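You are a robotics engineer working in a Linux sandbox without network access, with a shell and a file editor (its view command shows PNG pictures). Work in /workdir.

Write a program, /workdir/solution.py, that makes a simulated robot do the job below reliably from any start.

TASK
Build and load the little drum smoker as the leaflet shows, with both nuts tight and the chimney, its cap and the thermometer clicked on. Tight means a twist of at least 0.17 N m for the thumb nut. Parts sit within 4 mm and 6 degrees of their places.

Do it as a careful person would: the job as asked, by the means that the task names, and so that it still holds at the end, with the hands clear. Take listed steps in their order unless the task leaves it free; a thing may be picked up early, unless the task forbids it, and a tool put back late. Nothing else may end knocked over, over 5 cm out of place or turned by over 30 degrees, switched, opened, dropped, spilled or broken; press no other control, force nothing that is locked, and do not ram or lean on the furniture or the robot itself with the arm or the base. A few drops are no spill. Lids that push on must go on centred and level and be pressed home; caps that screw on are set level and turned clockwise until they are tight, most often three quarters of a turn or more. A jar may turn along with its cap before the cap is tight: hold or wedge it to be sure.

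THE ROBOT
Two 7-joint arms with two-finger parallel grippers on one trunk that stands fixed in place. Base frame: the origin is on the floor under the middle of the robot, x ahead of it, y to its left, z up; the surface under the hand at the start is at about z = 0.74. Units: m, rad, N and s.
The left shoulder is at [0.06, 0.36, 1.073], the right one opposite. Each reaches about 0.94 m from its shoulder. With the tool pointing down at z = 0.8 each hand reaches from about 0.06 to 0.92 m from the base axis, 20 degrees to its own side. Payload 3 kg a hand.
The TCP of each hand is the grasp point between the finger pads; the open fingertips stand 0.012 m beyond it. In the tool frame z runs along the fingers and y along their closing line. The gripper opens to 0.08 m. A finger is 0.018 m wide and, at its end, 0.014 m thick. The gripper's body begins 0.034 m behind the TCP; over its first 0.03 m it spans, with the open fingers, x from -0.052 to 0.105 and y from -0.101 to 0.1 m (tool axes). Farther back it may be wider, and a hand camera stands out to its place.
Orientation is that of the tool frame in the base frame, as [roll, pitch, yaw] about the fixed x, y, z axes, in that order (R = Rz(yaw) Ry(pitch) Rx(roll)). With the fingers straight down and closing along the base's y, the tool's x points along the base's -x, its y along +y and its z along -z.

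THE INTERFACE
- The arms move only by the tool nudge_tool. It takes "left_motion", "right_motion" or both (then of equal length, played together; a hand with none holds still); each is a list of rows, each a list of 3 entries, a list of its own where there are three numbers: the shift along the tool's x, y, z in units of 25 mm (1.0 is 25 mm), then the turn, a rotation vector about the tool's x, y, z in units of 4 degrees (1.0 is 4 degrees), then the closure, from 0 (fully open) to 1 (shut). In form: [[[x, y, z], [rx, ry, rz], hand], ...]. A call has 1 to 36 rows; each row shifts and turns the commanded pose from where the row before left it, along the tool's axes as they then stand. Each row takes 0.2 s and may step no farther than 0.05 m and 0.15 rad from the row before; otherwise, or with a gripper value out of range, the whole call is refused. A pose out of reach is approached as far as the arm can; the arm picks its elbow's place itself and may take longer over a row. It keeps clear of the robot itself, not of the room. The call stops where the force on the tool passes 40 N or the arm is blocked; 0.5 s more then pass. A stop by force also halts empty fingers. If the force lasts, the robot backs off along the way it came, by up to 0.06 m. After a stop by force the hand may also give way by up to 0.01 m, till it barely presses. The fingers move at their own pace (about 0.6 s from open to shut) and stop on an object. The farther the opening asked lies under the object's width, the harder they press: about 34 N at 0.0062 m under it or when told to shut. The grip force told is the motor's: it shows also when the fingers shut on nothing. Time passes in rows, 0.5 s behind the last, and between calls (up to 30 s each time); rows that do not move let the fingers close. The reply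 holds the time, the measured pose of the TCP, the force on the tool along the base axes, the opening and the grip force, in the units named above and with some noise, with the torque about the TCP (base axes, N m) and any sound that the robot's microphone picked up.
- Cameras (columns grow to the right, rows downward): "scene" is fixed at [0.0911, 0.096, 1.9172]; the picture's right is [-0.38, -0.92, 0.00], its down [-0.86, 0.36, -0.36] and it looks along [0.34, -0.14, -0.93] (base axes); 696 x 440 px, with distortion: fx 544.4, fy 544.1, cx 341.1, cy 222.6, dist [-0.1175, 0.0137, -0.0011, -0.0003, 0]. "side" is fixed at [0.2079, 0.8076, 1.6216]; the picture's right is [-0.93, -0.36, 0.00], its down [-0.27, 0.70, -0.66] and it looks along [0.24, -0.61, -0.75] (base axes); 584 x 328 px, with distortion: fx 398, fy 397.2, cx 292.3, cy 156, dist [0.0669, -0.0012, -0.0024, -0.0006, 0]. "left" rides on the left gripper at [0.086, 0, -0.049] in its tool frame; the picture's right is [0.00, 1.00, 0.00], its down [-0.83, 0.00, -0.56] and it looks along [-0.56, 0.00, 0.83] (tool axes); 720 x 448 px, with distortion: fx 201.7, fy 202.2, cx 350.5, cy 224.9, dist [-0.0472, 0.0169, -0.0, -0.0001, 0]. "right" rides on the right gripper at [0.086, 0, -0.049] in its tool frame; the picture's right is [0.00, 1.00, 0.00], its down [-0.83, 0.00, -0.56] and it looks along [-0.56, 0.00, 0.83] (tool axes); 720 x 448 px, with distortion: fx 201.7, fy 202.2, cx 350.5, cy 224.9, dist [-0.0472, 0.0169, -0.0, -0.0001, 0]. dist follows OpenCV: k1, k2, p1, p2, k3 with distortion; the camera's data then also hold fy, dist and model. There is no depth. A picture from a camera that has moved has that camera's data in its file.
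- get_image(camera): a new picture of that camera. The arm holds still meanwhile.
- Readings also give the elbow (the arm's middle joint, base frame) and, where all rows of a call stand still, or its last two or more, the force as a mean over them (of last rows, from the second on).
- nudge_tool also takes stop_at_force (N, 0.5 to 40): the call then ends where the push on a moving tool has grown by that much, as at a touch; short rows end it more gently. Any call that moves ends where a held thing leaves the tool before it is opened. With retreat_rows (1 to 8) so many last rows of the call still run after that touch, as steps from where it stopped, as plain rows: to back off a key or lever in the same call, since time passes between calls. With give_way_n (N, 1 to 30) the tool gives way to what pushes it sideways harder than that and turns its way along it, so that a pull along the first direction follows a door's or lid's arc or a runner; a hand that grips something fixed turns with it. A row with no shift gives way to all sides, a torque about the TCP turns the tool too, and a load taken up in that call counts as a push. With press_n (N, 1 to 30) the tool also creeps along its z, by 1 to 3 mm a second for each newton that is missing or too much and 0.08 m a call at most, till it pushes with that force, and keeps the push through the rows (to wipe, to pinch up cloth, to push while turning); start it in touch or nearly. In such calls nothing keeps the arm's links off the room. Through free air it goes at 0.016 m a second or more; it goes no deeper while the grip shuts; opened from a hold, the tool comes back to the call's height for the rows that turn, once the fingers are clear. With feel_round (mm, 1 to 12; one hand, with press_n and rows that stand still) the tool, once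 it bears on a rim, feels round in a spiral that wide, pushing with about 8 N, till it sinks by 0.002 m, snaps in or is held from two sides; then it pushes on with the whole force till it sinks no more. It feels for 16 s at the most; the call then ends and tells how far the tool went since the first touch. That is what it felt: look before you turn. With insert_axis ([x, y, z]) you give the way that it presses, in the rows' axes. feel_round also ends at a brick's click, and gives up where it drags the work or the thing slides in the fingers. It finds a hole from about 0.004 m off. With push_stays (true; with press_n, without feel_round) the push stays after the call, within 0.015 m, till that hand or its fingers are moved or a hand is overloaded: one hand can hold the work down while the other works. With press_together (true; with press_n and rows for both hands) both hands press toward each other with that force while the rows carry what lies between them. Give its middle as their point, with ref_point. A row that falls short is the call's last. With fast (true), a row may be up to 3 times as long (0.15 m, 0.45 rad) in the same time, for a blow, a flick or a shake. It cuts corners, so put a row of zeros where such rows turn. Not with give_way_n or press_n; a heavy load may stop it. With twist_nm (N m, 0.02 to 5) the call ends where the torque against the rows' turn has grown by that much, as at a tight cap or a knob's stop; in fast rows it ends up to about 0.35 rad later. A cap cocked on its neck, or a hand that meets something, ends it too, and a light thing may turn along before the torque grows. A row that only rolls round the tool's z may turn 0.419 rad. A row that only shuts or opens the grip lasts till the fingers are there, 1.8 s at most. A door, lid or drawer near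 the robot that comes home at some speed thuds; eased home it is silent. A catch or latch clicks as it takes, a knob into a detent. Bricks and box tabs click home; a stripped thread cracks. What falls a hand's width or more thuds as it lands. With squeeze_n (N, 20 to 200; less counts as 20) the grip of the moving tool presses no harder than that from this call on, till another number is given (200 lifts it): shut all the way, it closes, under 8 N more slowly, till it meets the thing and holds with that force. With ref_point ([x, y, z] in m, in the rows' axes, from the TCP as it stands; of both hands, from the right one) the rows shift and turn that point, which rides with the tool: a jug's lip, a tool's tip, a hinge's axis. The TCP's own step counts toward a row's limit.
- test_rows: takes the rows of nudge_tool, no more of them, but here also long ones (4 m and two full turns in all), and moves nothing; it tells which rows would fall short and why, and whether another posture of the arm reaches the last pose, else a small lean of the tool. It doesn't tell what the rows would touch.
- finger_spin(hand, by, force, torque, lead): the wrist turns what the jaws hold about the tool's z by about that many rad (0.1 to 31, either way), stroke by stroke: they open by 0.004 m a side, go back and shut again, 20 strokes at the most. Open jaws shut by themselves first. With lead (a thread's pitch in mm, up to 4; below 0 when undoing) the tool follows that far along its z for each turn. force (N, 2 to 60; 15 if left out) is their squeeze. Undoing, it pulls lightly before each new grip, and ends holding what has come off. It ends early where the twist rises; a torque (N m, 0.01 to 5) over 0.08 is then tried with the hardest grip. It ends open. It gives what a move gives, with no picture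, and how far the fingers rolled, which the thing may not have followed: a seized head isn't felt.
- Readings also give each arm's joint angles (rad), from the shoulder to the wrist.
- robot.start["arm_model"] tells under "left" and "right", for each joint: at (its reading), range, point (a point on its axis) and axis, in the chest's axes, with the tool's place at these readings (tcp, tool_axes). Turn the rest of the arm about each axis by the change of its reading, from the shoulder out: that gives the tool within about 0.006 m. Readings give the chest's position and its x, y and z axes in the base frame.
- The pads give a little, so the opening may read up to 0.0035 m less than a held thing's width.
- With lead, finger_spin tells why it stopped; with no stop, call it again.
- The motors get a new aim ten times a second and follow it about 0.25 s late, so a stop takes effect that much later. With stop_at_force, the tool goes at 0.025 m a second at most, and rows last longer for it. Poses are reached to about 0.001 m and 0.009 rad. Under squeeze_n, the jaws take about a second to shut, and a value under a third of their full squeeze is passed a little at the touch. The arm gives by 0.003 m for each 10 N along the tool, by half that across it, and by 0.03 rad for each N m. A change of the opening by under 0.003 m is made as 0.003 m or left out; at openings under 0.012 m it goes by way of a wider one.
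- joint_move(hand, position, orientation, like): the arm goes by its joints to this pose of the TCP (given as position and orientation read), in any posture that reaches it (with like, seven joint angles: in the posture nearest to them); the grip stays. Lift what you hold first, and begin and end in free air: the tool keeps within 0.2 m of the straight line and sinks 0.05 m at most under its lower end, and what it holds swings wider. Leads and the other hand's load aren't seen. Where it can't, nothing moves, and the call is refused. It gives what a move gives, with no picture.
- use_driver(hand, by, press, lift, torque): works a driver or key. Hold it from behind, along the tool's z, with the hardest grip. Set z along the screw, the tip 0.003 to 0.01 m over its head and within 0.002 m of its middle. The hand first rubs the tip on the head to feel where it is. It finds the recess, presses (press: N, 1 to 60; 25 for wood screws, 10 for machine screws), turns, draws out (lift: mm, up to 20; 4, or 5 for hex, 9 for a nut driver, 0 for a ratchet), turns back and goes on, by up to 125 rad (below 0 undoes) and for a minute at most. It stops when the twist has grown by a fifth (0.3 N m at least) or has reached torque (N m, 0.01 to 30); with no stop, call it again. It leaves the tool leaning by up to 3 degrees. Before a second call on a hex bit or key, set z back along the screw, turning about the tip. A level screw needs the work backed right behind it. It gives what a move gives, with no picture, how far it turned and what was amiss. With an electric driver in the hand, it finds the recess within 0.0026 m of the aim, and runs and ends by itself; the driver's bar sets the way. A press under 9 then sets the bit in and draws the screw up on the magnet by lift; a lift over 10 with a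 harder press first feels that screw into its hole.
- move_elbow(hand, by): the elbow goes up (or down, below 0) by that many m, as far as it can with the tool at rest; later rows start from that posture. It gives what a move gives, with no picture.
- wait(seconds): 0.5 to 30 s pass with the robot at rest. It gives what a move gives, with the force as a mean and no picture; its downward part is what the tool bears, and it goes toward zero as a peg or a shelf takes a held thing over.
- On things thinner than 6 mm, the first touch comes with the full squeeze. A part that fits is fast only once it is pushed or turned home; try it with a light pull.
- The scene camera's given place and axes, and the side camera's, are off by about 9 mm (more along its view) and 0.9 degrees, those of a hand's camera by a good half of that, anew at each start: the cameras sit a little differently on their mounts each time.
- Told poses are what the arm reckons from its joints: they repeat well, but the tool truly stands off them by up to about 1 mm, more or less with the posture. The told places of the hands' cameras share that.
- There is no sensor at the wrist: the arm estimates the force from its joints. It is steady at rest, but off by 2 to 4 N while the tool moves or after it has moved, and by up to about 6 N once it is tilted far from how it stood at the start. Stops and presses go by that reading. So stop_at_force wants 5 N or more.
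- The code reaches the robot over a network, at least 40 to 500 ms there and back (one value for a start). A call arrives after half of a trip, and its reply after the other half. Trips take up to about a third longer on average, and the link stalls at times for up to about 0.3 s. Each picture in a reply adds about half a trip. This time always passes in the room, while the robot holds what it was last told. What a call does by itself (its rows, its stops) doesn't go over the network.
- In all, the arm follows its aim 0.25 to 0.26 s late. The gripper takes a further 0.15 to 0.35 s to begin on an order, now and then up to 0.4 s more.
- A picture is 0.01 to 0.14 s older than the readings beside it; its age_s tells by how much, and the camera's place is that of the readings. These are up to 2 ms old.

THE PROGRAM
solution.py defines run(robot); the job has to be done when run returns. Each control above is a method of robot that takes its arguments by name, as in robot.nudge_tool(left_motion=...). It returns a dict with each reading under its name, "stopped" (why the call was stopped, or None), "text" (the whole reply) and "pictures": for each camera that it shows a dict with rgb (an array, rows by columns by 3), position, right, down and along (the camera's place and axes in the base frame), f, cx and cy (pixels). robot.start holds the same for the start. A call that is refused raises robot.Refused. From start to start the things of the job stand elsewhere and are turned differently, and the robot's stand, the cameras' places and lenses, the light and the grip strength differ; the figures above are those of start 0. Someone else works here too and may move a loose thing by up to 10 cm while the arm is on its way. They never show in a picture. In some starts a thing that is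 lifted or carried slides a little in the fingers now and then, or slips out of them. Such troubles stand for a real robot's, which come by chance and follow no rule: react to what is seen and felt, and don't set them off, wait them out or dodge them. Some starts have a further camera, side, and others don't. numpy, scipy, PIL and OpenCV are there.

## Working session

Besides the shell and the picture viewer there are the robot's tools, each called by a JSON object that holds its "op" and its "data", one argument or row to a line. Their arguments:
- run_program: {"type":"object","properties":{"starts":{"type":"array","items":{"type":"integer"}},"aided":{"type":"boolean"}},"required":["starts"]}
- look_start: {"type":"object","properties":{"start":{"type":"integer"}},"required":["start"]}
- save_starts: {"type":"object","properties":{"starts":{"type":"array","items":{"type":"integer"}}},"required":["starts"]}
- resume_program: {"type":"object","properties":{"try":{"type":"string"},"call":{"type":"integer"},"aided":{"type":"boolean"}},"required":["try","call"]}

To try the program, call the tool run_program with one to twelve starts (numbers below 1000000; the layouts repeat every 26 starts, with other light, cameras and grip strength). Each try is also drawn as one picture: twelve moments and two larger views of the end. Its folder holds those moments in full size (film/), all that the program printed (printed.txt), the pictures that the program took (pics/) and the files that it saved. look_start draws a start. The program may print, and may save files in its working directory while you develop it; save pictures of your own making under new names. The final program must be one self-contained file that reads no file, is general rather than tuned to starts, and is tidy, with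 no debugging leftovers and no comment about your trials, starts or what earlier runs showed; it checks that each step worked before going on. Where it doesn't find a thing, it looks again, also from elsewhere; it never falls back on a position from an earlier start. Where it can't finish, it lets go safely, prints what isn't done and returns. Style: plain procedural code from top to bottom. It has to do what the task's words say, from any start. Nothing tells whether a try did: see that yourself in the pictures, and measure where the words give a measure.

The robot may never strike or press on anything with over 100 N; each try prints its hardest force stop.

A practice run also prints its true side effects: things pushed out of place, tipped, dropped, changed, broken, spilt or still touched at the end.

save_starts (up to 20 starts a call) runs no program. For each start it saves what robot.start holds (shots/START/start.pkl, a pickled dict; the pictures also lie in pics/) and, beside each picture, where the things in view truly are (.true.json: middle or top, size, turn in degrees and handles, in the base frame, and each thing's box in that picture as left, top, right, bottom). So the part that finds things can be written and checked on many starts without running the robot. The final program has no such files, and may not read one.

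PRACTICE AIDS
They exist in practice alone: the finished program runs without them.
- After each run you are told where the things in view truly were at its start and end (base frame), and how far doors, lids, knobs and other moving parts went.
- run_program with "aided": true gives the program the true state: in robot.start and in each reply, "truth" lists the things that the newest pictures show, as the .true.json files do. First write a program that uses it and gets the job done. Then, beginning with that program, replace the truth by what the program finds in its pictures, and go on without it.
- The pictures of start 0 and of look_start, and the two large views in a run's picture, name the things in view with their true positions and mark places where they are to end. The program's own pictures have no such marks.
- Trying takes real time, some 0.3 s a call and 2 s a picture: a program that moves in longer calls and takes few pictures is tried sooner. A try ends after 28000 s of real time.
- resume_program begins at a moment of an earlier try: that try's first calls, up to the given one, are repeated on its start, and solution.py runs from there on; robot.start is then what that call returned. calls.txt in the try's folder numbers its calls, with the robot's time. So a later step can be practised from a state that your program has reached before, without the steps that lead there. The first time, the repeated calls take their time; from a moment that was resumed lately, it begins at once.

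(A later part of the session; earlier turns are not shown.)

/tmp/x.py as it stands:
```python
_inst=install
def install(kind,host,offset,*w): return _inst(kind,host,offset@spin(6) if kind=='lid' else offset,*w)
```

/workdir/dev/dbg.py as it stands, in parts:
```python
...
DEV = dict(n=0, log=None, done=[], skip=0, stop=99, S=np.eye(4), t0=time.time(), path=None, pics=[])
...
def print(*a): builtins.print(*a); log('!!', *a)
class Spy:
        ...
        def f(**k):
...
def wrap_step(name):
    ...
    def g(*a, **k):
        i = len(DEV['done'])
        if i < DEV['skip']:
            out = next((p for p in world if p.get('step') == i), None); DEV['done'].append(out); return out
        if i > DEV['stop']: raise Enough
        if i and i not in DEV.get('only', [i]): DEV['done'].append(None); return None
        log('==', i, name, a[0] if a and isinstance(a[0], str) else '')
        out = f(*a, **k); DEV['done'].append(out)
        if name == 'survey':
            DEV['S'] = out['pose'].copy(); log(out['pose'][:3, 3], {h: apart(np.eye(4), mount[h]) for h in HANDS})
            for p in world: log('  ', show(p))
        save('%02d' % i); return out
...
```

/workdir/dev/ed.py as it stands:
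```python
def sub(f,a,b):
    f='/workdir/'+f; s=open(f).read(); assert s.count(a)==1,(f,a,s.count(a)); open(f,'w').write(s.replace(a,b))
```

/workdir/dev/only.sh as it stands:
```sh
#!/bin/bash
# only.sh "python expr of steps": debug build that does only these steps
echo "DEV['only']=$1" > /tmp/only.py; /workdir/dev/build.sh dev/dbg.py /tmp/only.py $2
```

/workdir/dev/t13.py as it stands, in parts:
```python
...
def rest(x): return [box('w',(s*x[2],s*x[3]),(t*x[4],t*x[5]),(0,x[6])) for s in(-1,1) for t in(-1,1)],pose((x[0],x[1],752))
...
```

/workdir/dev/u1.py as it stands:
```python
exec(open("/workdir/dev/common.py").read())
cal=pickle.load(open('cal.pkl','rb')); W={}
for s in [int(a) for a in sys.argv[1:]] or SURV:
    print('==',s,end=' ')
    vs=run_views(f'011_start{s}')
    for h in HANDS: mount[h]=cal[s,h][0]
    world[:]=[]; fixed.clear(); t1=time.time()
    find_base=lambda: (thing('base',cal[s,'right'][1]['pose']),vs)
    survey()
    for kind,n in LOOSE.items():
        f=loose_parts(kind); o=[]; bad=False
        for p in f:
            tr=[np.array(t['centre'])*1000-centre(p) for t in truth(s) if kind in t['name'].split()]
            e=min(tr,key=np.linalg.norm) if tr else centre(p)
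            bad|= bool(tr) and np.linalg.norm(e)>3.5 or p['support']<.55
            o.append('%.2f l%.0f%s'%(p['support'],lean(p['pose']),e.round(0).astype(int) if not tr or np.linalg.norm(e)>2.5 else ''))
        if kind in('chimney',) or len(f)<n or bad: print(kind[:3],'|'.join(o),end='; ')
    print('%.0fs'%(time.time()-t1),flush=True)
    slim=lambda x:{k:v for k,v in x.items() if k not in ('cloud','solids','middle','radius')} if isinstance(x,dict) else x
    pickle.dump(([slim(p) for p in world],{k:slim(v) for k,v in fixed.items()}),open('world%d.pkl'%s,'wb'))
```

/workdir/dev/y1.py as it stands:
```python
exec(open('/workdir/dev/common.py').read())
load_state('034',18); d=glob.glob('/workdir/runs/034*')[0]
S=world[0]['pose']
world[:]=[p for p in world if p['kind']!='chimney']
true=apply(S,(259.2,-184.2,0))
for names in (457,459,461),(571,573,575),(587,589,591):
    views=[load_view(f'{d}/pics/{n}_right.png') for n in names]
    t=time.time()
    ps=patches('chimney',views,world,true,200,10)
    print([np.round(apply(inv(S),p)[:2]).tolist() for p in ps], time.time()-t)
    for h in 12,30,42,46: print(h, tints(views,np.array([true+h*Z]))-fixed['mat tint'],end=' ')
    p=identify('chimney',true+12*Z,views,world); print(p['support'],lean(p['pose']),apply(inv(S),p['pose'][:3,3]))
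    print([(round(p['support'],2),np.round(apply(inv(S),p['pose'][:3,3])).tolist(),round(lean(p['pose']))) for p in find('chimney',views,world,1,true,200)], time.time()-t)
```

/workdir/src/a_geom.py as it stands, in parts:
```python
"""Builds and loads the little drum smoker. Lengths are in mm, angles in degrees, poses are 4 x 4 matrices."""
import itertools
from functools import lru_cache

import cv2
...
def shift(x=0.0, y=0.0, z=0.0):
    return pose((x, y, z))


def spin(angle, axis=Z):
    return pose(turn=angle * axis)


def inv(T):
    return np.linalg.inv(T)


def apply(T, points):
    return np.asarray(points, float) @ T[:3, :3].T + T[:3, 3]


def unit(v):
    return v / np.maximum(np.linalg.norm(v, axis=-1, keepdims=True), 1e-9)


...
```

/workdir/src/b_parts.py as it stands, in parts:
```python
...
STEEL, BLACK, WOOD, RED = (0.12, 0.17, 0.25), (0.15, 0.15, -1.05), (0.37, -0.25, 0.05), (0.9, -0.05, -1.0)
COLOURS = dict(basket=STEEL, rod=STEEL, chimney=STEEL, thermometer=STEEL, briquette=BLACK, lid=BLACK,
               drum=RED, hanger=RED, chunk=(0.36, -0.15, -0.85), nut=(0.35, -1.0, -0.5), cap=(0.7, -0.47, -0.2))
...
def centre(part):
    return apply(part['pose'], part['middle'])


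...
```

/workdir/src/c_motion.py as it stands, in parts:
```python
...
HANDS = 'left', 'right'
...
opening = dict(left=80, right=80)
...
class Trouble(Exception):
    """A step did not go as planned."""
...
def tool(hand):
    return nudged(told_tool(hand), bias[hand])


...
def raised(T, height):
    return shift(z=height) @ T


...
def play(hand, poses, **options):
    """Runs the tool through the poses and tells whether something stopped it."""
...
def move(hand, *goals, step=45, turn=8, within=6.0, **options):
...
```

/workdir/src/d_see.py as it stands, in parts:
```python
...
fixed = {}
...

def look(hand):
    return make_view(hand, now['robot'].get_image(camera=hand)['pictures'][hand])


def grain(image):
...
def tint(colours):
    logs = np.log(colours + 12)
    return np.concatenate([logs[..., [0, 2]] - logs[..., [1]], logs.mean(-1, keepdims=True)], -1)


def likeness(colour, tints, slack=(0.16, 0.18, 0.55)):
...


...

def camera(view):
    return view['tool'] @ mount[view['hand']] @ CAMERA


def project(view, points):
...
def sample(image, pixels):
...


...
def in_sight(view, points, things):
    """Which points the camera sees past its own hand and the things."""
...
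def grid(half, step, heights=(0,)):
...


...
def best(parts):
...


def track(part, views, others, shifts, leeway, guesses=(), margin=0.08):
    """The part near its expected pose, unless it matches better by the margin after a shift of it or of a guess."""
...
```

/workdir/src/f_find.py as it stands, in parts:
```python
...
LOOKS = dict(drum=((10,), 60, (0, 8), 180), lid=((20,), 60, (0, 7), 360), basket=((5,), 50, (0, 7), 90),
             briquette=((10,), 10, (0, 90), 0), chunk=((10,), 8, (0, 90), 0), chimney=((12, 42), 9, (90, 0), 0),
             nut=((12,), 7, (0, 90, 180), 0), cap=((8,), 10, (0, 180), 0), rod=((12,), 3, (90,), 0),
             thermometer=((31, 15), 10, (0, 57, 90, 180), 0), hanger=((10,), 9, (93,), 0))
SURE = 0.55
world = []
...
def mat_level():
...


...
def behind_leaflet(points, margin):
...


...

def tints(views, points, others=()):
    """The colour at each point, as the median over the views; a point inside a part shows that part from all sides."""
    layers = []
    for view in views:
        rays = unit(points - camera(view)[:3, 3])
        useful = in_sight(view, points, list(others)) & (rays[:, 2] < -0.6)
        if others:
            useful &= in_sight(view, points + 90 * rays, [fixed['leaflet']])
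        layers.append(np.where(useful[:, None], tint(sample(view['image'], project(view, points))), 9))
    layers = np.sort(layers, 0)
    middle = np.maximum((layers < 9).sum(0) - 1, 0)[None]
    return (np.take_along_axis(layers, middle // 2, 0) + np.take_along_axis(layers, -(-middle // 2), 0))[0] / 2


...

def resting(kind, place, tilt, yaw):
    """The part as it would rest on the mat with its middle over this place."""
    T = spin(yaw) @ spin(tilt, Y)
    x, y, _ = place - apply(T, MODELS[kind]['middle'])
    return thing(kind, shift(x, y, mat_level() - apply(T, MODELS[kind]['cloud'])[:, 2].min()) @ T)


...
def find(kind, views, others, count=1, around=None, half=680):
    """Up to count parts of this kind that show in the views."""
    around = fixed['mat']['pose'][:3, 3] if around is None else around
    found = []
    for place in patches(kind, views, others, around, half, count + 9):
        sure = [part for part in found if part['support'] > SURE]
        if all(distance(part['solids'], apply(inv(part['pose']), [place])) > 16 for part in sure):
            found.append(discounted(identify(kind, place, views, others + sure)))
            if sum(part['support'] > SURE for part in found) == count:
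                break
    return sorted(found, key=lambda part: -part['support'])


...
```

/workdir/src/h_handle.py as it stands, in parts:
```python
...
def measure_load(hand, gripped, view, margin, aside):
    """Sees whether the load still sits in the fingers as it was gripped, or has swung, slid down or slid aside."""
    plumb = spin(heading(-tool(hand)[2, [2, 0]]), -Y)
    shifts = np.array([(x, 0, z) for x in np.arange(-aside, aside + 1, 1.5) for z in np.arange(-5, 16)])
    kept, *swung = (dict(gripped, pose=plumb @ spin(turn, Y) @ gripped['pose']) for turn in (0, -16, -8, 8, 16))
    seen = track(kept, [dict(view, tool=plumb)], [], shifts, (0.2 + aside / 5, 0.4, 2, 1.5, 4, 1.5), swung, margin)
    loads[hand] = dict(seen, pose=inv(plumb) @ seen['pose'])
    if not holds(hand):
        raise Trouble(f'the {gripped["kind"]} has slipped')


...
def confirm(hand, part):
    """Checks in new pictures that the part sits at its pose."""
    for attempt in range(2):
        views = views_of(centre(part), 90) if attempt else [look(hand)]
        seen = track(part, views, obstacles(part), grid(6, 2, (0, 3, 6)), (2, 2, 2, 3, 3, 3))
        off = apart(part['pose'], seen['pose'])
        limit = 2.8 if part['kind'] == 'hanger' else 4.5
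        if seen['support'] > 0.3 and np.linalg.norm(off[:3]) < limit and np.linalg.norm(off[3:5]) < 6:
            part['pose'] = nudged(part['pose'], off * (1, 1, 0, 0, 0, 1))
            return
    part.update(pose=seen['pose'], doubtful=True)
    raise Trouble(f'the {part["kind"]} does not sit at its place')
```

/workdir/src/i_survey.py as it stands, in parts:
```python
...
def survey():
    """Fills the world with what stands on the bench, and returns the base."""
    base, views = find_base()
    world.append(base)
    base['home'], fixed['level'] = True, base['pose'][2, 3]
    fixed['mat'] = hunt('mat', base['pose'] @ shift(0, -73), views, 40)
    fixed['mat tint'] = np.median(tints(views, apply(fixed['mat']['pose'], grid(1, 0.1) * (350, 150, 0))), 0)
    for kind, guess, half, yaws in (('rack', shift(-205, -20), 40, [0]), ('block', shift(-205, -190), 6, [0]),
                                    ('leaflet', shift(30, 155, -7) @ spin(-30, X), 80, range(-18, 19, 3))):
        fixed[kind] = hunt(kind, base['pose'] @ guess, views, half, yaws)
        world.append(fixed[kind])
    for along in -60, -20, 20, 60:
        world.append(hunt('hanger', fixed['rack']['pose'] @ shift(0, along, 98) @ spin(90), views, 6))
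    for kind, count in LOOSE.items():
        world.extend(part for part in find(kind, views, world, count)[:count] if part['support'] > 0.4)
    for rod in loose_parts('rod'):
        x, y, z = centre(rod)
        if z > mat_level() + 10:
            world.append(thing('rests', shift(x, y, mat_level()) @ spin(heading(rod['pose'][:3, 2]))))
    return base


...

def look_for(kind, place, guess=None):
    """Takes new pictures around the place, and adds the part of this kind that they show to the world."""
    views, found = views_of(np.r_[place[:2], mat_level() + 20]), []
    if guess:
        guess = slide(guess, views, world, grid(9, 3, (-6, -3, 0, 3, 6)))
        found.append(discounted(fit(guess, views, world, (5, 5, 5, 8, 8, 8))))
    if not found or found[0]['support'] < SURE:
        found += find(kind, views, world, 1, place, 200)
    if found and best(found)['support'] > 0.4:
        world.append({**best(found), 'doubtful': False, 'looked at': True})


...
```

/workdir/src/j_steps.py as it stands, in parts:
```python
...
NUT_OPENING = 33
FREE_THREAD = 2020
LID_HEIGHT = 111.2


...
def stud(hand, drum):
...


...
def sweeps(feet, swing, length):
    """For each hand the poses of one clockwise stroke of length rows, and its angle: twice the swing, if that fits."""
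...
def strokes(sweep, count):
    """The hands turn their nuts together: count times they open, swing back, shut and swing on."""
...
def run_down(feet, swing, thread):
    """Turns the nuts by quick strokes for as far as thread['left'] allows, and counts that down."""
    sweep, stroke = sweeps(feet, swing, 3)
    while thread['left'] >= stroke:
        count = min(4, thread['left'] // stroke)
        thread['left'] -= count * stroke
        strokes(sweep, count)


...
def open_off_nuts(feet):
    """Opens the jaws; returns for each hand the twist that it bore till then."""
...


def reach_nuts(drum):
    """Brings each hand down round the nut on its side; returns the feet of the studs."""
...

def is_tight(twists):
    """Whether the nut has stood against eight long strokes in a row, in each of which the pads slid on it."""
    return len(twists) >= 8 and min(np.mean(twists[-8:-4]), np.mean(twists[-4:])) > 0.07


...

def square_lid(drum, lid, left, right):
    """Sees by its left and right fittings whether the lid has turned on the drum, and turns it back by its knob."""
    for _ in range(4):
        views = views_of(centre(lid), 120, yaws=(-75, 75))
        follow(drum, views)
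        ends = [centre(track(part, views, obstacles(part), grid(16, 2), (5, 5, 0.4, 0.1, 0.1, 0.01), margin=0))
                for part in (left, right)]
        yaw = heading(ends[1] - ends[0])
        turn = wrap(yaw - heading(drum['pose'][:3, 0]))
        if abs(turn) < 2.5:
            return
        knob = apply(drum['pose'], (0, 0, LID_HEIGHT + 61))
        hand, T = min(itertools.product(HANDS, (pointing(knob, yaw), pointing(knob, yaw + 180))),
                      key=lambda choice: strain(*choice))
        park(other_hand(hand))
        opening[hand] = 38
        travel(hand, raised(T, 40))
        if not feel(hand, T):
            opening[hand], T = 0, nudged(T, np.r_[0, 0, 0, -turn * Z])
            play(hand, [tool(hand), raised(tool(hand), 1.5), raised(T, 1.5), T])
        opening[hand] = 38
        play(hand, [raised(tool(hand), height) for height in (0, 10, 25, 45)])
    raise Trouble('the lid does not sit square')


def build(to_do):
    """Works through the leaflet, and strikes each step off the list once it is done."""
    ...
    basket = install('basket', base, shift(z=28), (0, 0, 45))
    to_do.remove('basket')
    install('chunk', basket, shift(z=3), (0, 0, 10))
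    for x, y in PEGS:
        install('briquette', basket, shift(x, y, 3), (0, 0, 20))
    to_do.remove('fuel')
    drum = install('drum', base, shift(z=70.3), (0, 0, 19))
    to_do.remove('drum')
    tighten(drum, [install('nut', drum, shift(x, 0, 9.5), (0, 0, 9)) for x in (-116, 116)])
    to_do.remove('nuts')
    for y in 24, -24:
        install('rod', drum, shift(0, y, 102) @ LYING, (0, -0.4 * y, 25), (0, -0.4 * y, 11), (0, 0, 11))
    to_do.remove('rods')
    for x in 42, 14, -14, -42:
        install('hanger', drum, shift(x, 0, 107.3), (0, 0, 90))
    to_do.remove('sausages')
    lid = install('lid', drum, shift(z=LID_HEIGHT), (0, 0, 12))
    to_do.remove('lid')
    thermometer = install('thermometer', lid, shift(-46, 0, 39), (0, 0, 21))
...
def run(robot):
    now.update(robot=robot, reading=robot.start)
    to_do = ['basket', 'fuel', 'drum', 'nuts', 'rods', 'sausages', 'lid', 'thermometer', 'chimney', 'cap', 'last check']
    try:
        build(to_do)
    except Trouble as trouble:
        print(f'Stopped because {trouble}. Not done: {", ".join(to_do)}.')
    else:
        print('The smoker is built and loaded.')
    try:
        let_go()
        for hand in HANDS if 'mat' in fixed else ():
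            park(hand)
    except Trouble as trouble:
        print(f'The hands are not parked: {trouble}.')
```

```bash
cd /workdir; grep -ho "gap [0-9.]*/[0-9]*" runs/0{2,3}*/log.txt | awk -F/ '$2>25{print $2}' | sort | uniq -c | tr '\n' ' '; python - <<'E'
exec(open('/workdir/dev/ed.py').read())
sub('src/a_geom.py',"import itertools\n","import itertools\nimport time\n")
sub('src/d_see.py',"""def look(hand):
    return""","""def look(hand):
    \"\"\"A new picture from the hand, taken once the arm has come to rest.\"\"\"
    time.sleep(0.35)
    return""")
sub('src/d_see.py',"""def camera(view):""","""def clutter(view):
    \"\"\"For each pixel, how far the edges around it run all ways, as they do at a small part.\"\"\"
    if 'clutter' not in view:
        soft = cv2.GaussianBlur(np.dstack([view['grain'], np.linalg.norm(view['grain'], axis=2)]), (0, 0), 7)
        view['clutter'] = np.float32(soft[..., 2] - np.linalg.norm(soft[..., :2], axis=2))
    return view['clutter']


def camera(view):""")
s=open('/workdir/src/f_find.py').read()
a=s.index('def tints('); b=s.index('def resting(')
s=s[:a]+'''def looks_at(views, points, others=()):
    """The tint and the clutter at each point, as medians over the views; 9 where no view shows the point."""
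    layers = []
    for view in views:
        rays, pixels = unit(points - camera(view)[:3, 3]), project(view, points)
        useful = in_sight(view, points, list(others)) & (rays[:, 2] < -0.6)
        if others:
            useful &= in_sight(view, points + 90 * rays, [fixed['leaflet']])
        layer = np.c_[tint(sample(view['image'], pixels)), sample(clutter(view), pixels)]
        layers.append(np.where(useful[:, None], layer, 9))
    layers = np.sort(layers, 0)
    middle = np.maximum((layers < 9).sum(0) - 1, 0)[None]
    both_middles = np.take_along_axis(layers, middle // 2, 0) + np.take_along_axis(layers, -(-middle // 2), 0)
    return both_middles[0, :, :3] / 2, both_middles[0, :, 3] / 2


def patches(kind, views, others, around, half, count):
    """Places near around where something unknown shows: by turns one with this kind's colour and a cluttered one."""
    heights, radius = LOOKS[kind][:2]
    step = 4 if radius < 20 else 10
    places = grid(half, step) + (*around[:2], mat_level())
    x, y, _ = apply(inv(fixed['mat']['pose']), places).T
    free = (np.abs(x) < 660) & (y > -205) & (y < 300)
    taken = np.vstack([apply(other['pose'], other['cloud']) for other in others
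                       if other['kind'] not in ('leaflet', 'block', 'rests')])
    free[free] = KDTree(taken[:, :2]).query(places[free, :2], distance_upper_bound=5)[0] > 5
    merits, side = 0, int(len(places) ** 0.5)
    for height in heights:
        merit = np.tile(1.0 * (free & ~behind_leaflet(places + height * Z, 12)), (2, 1))
        for hiding in [], others:
            hopeful = merit.max(0) > 0.1
            if hopeful.any():
                tints, cluttered = looks_at(views, places[hopeful] + height * Z, hiding)
                plain = likeness((0, 0, 0), tints, (0.12, 0.16, 0.45)) + likeness(WOOD, tints, (0.2, 0.2, 0.9))
                coloured = likeness(COLOURS[kind], tints) + 0.3 * (plain < 0.4)
                merit[:, hopeful] = np.array([coloured, cluttered]) * (cluttered < 9)
        blur = np.array([0, 1, 1]) * radius / step / 1.5
        merits = np.maximum(merits, ndimage.gaussian_filter(merit.reshape(2, side, side), blur).reshape(2, -1))
    found = []
    for merit in [*merits] * count:
        if merit.max() > 0.1:
            found.append(places[merit.argmax()] + heights[0] * Z)
            merit[np.linalg.norm((places - found[-1])[:, :2], axis=1) < radius + 14] = 0
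    return found


'''+s[b:]
s=s.replace("patches(kind, views, others, around, half, count + 9)","patches(kind, views, others, around, half, count + 7)")
open('/workdir/src/f_find.py','w').write(s)
sub('src/i_survey.py',"np.median(tints(views, apply(fixed['mat']['pose'], grid(1, 0.1) * (350, 150, 0))), 0)","np.median(looks_at(views, apply(fixed['mat']['pose'], grid(1, 0.1) * (350, 150, 0)))[0], 0)")
sub('src/i_survey.py','''def look_for(kind, place, guess=None):''','''def look_for(kind, place, guess=None, half=200):''')
sub('src/i_survey.py','''        found += find(kind, views, world, 1, place, 200)
    if found and best(found)['support'] > 0.4:
        world.append({**best(found), 'doubtful': False, 'looked at': True})
''','''        found += find(kind, views, world, 1, place, half)
    if found and best(found)['support'] > 0.4:
        part = best(found)
        if part['support'] < SURE and np.linalg.norm((centre(part) - place)[:2]) > 40 and half > 20:
            look_for(kind, centre(part), part, 20)
        else:
            world.append({**part, 'doubtful': False, 'looked at': True})
''')
sub('src/h_handle.py','''    kept, *swung = (dict(gripped, pose=plumb @ spin(turn, Y) @ gripped['pose']) for turn in (0, -16, -8, 8, 16))
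    seen = track(kept, [dict(view, tool=plumb)], [], shifts, (0.2 + aside / 5, 0.4, 2, 1.5, 4, 1.5), swung, margin)
''','''    swing = 4 if gripped['radius'] > 25 or aside else 0.5
    kept, *swung = (dict(gripped, pose=plumb @ spin(k * swing, Y) @ gripped['pose']) for k in (0, -4, -2, 2, 4))
    seen = track(kept, [dict(view, tool=plumb)], [], shifts, (0.2 + aside / 5, 0.4, 2, 1.5, swing, 1.5), swung, margin)
''')
sub('src/h_handle.py','''        if seen['support'] > 0.3 and np.linalg.norm(off[:3]) < limit and np.linalg.norm(off[3:5]) < 6:
''','''        if seen['support'] > 0.3 and np.hypot(*off[:2]) < limit and abs(off[2]) < 4 and np.hypot(*off[3:5]) < 6:
''')
sub('src/h_handle.py',"limit = 2.8 if part['kind'] == 'hanger' else 4.5","limit = 2.8 if part['kind'] == 'hanger' else 4")
E
sed -i 's/ps=patches(.*/ps=patches("chimney",views,world,true,200,8)/; /for h in 12,30/d' dev/y1.py; python dev/y1.py | cut -c1-250; cd dev; (python u1.py 0 2 3 5 7 9 > /tmp/o1.txt 2>&1 &) ; python u1.py 11 12 13 17 21 24; cat /tmp/o1.txt
```

```text
      2 27      11 30     106 31     124 32      20 33     498 34      12 35 [[84.0, -228.0], [143.0, -163.0], [60.0, -233.0], [271.0, -176.0], [108.0, -228.0], [251.0, -164.0], [60.0, -209.0], [134.0, -139.0], [132.0, -227.0], [123.0, -175.0], [164.0, -226.0], [270.0, -152.0], [120.0, -207.0], [447.0, -12.0], [84.0, -204.0],
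0.5780927708359584 0.028305240866412708 [ 260.59 -175.49   -1.87]
[(np.float64(0.58), [261.0, -175.0, -2.0], 0), (np.float64(0.27), [56.0, -245.0, 13.0], 90), (np.float64(0.23), [81.0, -244.0, 13.0], 90), (np.float64(0.16), [134.0, -163.0, -2.0], 0)] 2.098393201828003
[[79.0, -172.0], [134.0, -143.0], [59.0, -161.0], [271.0, -176.0], [59.0, -185.0], [443.0, -12.0], [88.0, -200.0], [251.0, -164.0], [60.0, -209.0], [80.0, -56.0], [84.0, -224.0], [251.0, -188.0], [108.0, -212.0], [281.0, -256.0], [107.0, -188.0], [20
0.7002055302220704 0.03618773530618983 [ 260.35 -175.13   -1.52]
[(np.float64(0.7), [260.0, -175.0, -2.0], 0), (np.float64(0.26), [122.0, -143.0, -2.0], 0), (np.float64(0.16), [56.0, -167.0, 13.0], 90), (np.float64(0.04), [65.0, -155.0, -2.0], 0)] 1.4378690719604492
[[88.0, -232.0], [135.0, -171.0], [124.0, -239.0], [267.0, -176.0], [64.0, -237.0], [243.0, -161.0], [76.0, -212.0], [456.0, -16.0], [148.0, -235.0], [159.0, -166.0], [112.0, -219.0], [138.0, -147.0], [172.0, -226.0], [287.0, -188.0], [136.0, -215.0]
0.6971171900148636 0.0513359040193478 [ 261.09 -175.47   -1.88]
[(np.float64(0.7), [261.0, -175.0, -2.0], 0), (np.float64(0.21), [101.0, -247.0, 8.0], 90), (np.float64(0.2), [115.0, -272.0, 12.0], 92), (np.float64(0.18), [111.0, -182.0, 12.0], 90)] 2.377739429473877
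== 11 chu 0.55 l90; chi 0.56 l71[308  47 767]; 81s
== 12 chi 0.59 l89[ 426 -143  766]; the 0.43 l57[519 360 763]; 77s
== 13 chi 0.52 l90[380 -89 767]; 52s
== 17 lid 0.54 l8; chi 0.68 l90[ 381 -148  766]; 87s
== 21 chi 0.65 l90[403 -31 766]; 45s
== 24 chi 0.61 l90[ 533 -257  766]; 37s
== 0 chi 0.69 l90[ 374 -201  766]; 51s
== 2 chi 0.58 l90[349  -4 765]; 55s
== 3 rod 0.71 l90[ 5 -2  0]|0.69 l90; chi 0.51 l90[481 -62 766]; 54s
== 5 chi 0.64 l90[ 452 -244  767]; 45s
== 7 chi 0.68 l90[ 521 -144  766]; 43s
== 9 chi 0.66 l0[461 -75 776]; 42s
```

```bash
cd /workdir; python - <<'E'
exec(open('/workdir/dev/ed.py').read())
sub('src/i_survey.py',"grid(9, 3, (-6, -3, 0, 3, 6))","grid(9, 3, range(-60, 7, 3))")
s=open('/workdir/src/j_steps.py').read()
a=s.index('def is_tight('); b=s.index('def square_lid(')
s=s[:a]+'''def runs_free(twists):
    return not twists or len(twists) >= 3 and np.mean(twists[-3:]) < 0.04


def is_done(twists):
    """Whether the nut has stood against eight long strokes with twist to spare, or else against sixteen."""
    return len(twists) >= (8 if twists and np.mean(twists[-4:]) > TIGHT + 0.02 else 16)


def tighten(drum, nuts):
    """Screws both nuts down, one with each hand, and turns on till the pads slide; returns the twists that they bore."""
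    twists, thread = {hand: [] for hand in HANDS}, dict(free=FREE_THREAD)
    for _ in range(4):
        try:
            feet = reach_nuts(drum)
            run_down(feet, 36, thread)
            for _ in range(28):
                free = {hand: feet[hand] for hand in HANDS if runs_free(twists[hand])}
                if free:
                    run_down(free, 16, dict(free=200))
                    twists.update({hand: [] for hand in free})
                loose = {hand: feet[hand] for hand in HANDS if not is_done(twists[hand])}
                if loose:
                    strokes(sweeps(loose, 8, 20)[0], 1)
                    for hand, torque in open_off_nuts(loose).items():
                        twists[hand].append(torque)
        except Trouble as trouble:
            print(f'Trying again: {trouble}.')
        for hand in HANDS:
            opening[hand] = NUT_OPENING + 4
            play(hand, [raised(tool(hand), height) for height in (0, 10, 25, 45)])
        if all(is_done(twists[hand]) for hand in HANDS):
            for hand, nut in zip(HANDS, nuts):
                nut['pose'] = stud(hand, drum)
            return [np.mean(twists[hand][-4:]) for hand in HANDS]
    raise Trouble('the nuts did not come tight')


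'''+s[b:]
s=s.replace("thread['left']","thread['free']")
s=s.replace("FREE_THREAD = 2020\n","FREE_THREAD = 2020\nTIGHT = 0.17\n")
s=s.replace("""    tighten(drum, [install('nut', drum, shift(x, 0, 9.5), (0, 0, 9)) for x in (-116, 116)])
    to_do.remove('nuts')
""","""    twists = tighten(drum, [install('nut', drum, shift(x, 0, 9.5), (0, 0, 9)) for x in (-116, 116)])
    print('The nuts bear {:.2f} and {:.2f} N m.'.format(*twists))
    if min(twists) >= TIGHT:
        to_do.remove('tight nuts')
""")
s=s.replace("""    to_do = ['basket', 'fuel', 'drum', 'nuts', 'rods', 'sausages', 'lid', 'thermometer', 'chimney', 'cap', 'last check']
    try:
        build(to_do)
    except Trouble as trouble:
        print(f'Stopped because {trouble}. Not done: {", ".join(to_do)}.')
    else:
        print('The smoker is built and loaded.')
""","""    to_do = ['basket', 'fuel', 'drum', 'tight nuts', 'rods', 'sausages', 'lid', 'thermometer', 'chimney', 'cap',
             'last check']
    try:
        build(to_do)
    except Trouble as trouble:
        print(f'Stopped because {trouble}.')
    print(f'Not done: {", ".join(to_do)}.' if to_do else 'The smoker is built and loaded.')
""")
open('/workdir/src/j_steps.py','w').write(s)
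sub('dev/dbg.py',"""            out = next((p for p in world if p.get('step') == i), None); DEV['done'].append(out); return out""","""            out = next((p for p in world if p.get('step') == i), None); DEV['done'].append(out); return [9, 9] if name == 'tighten' else out""")
sub('dev/dbg.py',"""DEV['done'].append(None); return None""","""DEV['done'].append(None); return [9, 9] if name == 'tighten' else None""")
sub('dev/dbg.py',"""        out = f(*a, **k); DEV['done'].append(out)
""","""        try: out = f(*a, **k)
        except Trouble as e:
            if not DEV.get('go on'): raise
            print('FAILED', e); out = None
        DEV['done'].append(out)
""")
E
cat > dev/drop.py <<'E'

DEV['go on'] = True
_take = take
def take(hand, part, grip, T):
    _take(hand, part, grip, T)
    if part['kind'] in DEV['drops']:
        DEV['drops'].remove(part['kind']); T = tool(hand)
        move(hand, raised(T, DEV.get('drop height', 65)))
        opening[hand] = grip['width'] + 10
        play(hand, [tool(hand)]); opening[hand] = 0; play(hand, [raised(tool(hand), 30)])
        raise Trouble('practice drop')
E
echo "DEV['drops']=['basket','chunk','briquette','drum','nut','rod','hanger','lid','thermometer','chimney','cap']" > /tmp/x.py; cat dev/drop.py /tmp/x.py > /tmp/y.py; dev/only.sh "{1,2,3,7,8,11,12,13,14,17,18,19,20}" /tmp/y.py
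```

```text
1733 solution.py
```

{"op": "run_program", "data": {
  "starts": [31],
  "aided": true
}}

```text
start 31: the program crashed; ended at 931 s after 468 calls; force stops 0; side effects: none; picture: runs/035_start31/film.png
truly, at the start (base frame, m): charcoal basket middle [0.339, -0.339, 0.762], turned 19.0 degrees; briquette middle [0.615, -0.187, 0.769], turned -87.0 degrees; briquette middle [0.557, -0.117, 0.769], turned -147.0 degrees; briquette middle [0.454, -0.168, 0.769], turned 73.0 degrees; briquette middle [0.384, -0.15, 0.769], turned -90.0 degrees; hickory chunk middle [0.268, -0.144, 0.771], turned 13.0 degrees; smoker drum middle [0.538, 0.448, 0.812], turned 156.0 degrees; hanging rod middle [0.311, 0.12, 0.767], turned -90.0 degrees; hanging rod middle [0.366, 0.12, 0.767], turned -90.0 degrees; sausage hanger middle [0.437, 0.26, 0.817], turned 0.0 degrees; sausage hanger middle [0.477, 0.26, 0.817], turned 0.0 degrees; sausage hanger middle [0.517, 0.26, 0.817], turned 0.0 degrees; sausage hanger middle [0.557, 0.26, 0.817], turned 0.0 degrees; smoker lid middle [0.602, -0.328, 0.784], turned 160.0 degrees; thumb nut middle [0.312, -0.005, 0.763], turned -90.0 degrees; thumb nut middle [0.499, -0.102, 0.763], turned -88.0 degrees
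truly, at the end (base frame, m): charcoal basket middle [0.517, 0.055, 0.79], turned 0.0 degrees; briquette middle [0.615, -0.187, 0.769], turned -87.0 degrees; briquette middle [0.517, 0.014, 0.8], turned -28.0 degrees; briquette middle [0.454, -0.168, 0.769], turned 73.0 degrees; briquette middle [0.384, -0.15, 0.769], turned -90.0 degrees; hickory chunk middle [0.517, 0.054, 0.802], turned 28.0 degrees; smoker drum middle [0.517, 0.054, 0.882], turned 90.0 degrees; hanging rod middle [0.492, 0.055, 0.925], turned -90.0 degrees; hanging rod middle [0.54, 0.054, 0.925], turned -90.0 degrees; sausage hanger middle [0.437, 0.26, 0.817], turned 0.0 degrees; sausage hanger middle [0.517, 0.04, 0.897], turned -90.0 degrees; sausage hanger middle [0.517, 0.26, 0.817], turned 2.0 degrees; sausage hanger middle [0.516, 0.012, 0.897], turned -90.0 degrees; smoker lid middle [0.518, 0.054, 0.967], turned -90.0 degrees; thumb nut middle [0.517, 0.171, 0.843], turned -90.0 degrees; thumb nut middle [0.499, -0.102, 0.763], turned -88.0 degrees
Trying again: practice drop.
Trying again: practice drop.
Trying again: practice drop.
Trying again: practice drop.
Trying again: practice drop.
The nuts bear 9.00 and 9.00 N m.
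Trying again: practice drop.
Trying again: practice drop.
Trying again: practice drop.
Trying again: practice drop.
Trying again: the thermometer is not where it was.
Trying again: practice drop.
Trying again: the right hand fell short.
Trying again: the right hand fell short.
Trying again: the right hand fell short.
Trying again: the right hand fell short.
Trying again: the right hand fell short.
Trying again: the right hand fell short.
Trying again: the right hand fell short.
Trying again: the right hand fell short.
FAILED the chimney could not be fitted
Traceback (most recent call last):
  File "solution.py", line 1718, in run
    try: _run(spy)
         ~~~~^^^^^
  File "solution.py", line 1595, in run
    build(to_do)
    ~~~~~^^^^^^^
  File "solution.py", line 1584, in build
    cap = install('cap', chimney, shift(z=38.3), (0, 0, 12.5))
  File "solution.py", line 1671, in g
    try: out = f(*a, **k)
               ~^^^^^^^^^
  File "solution.py", line 1386, in install
    part, (hand, grip, T, leave), direct = choose(at_hand(kind), host['pose'] @ offset, shunned)
                                                                 ~~~~^^^^^^^^
TypeError: 'NoneType' object is not subscriptable
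```

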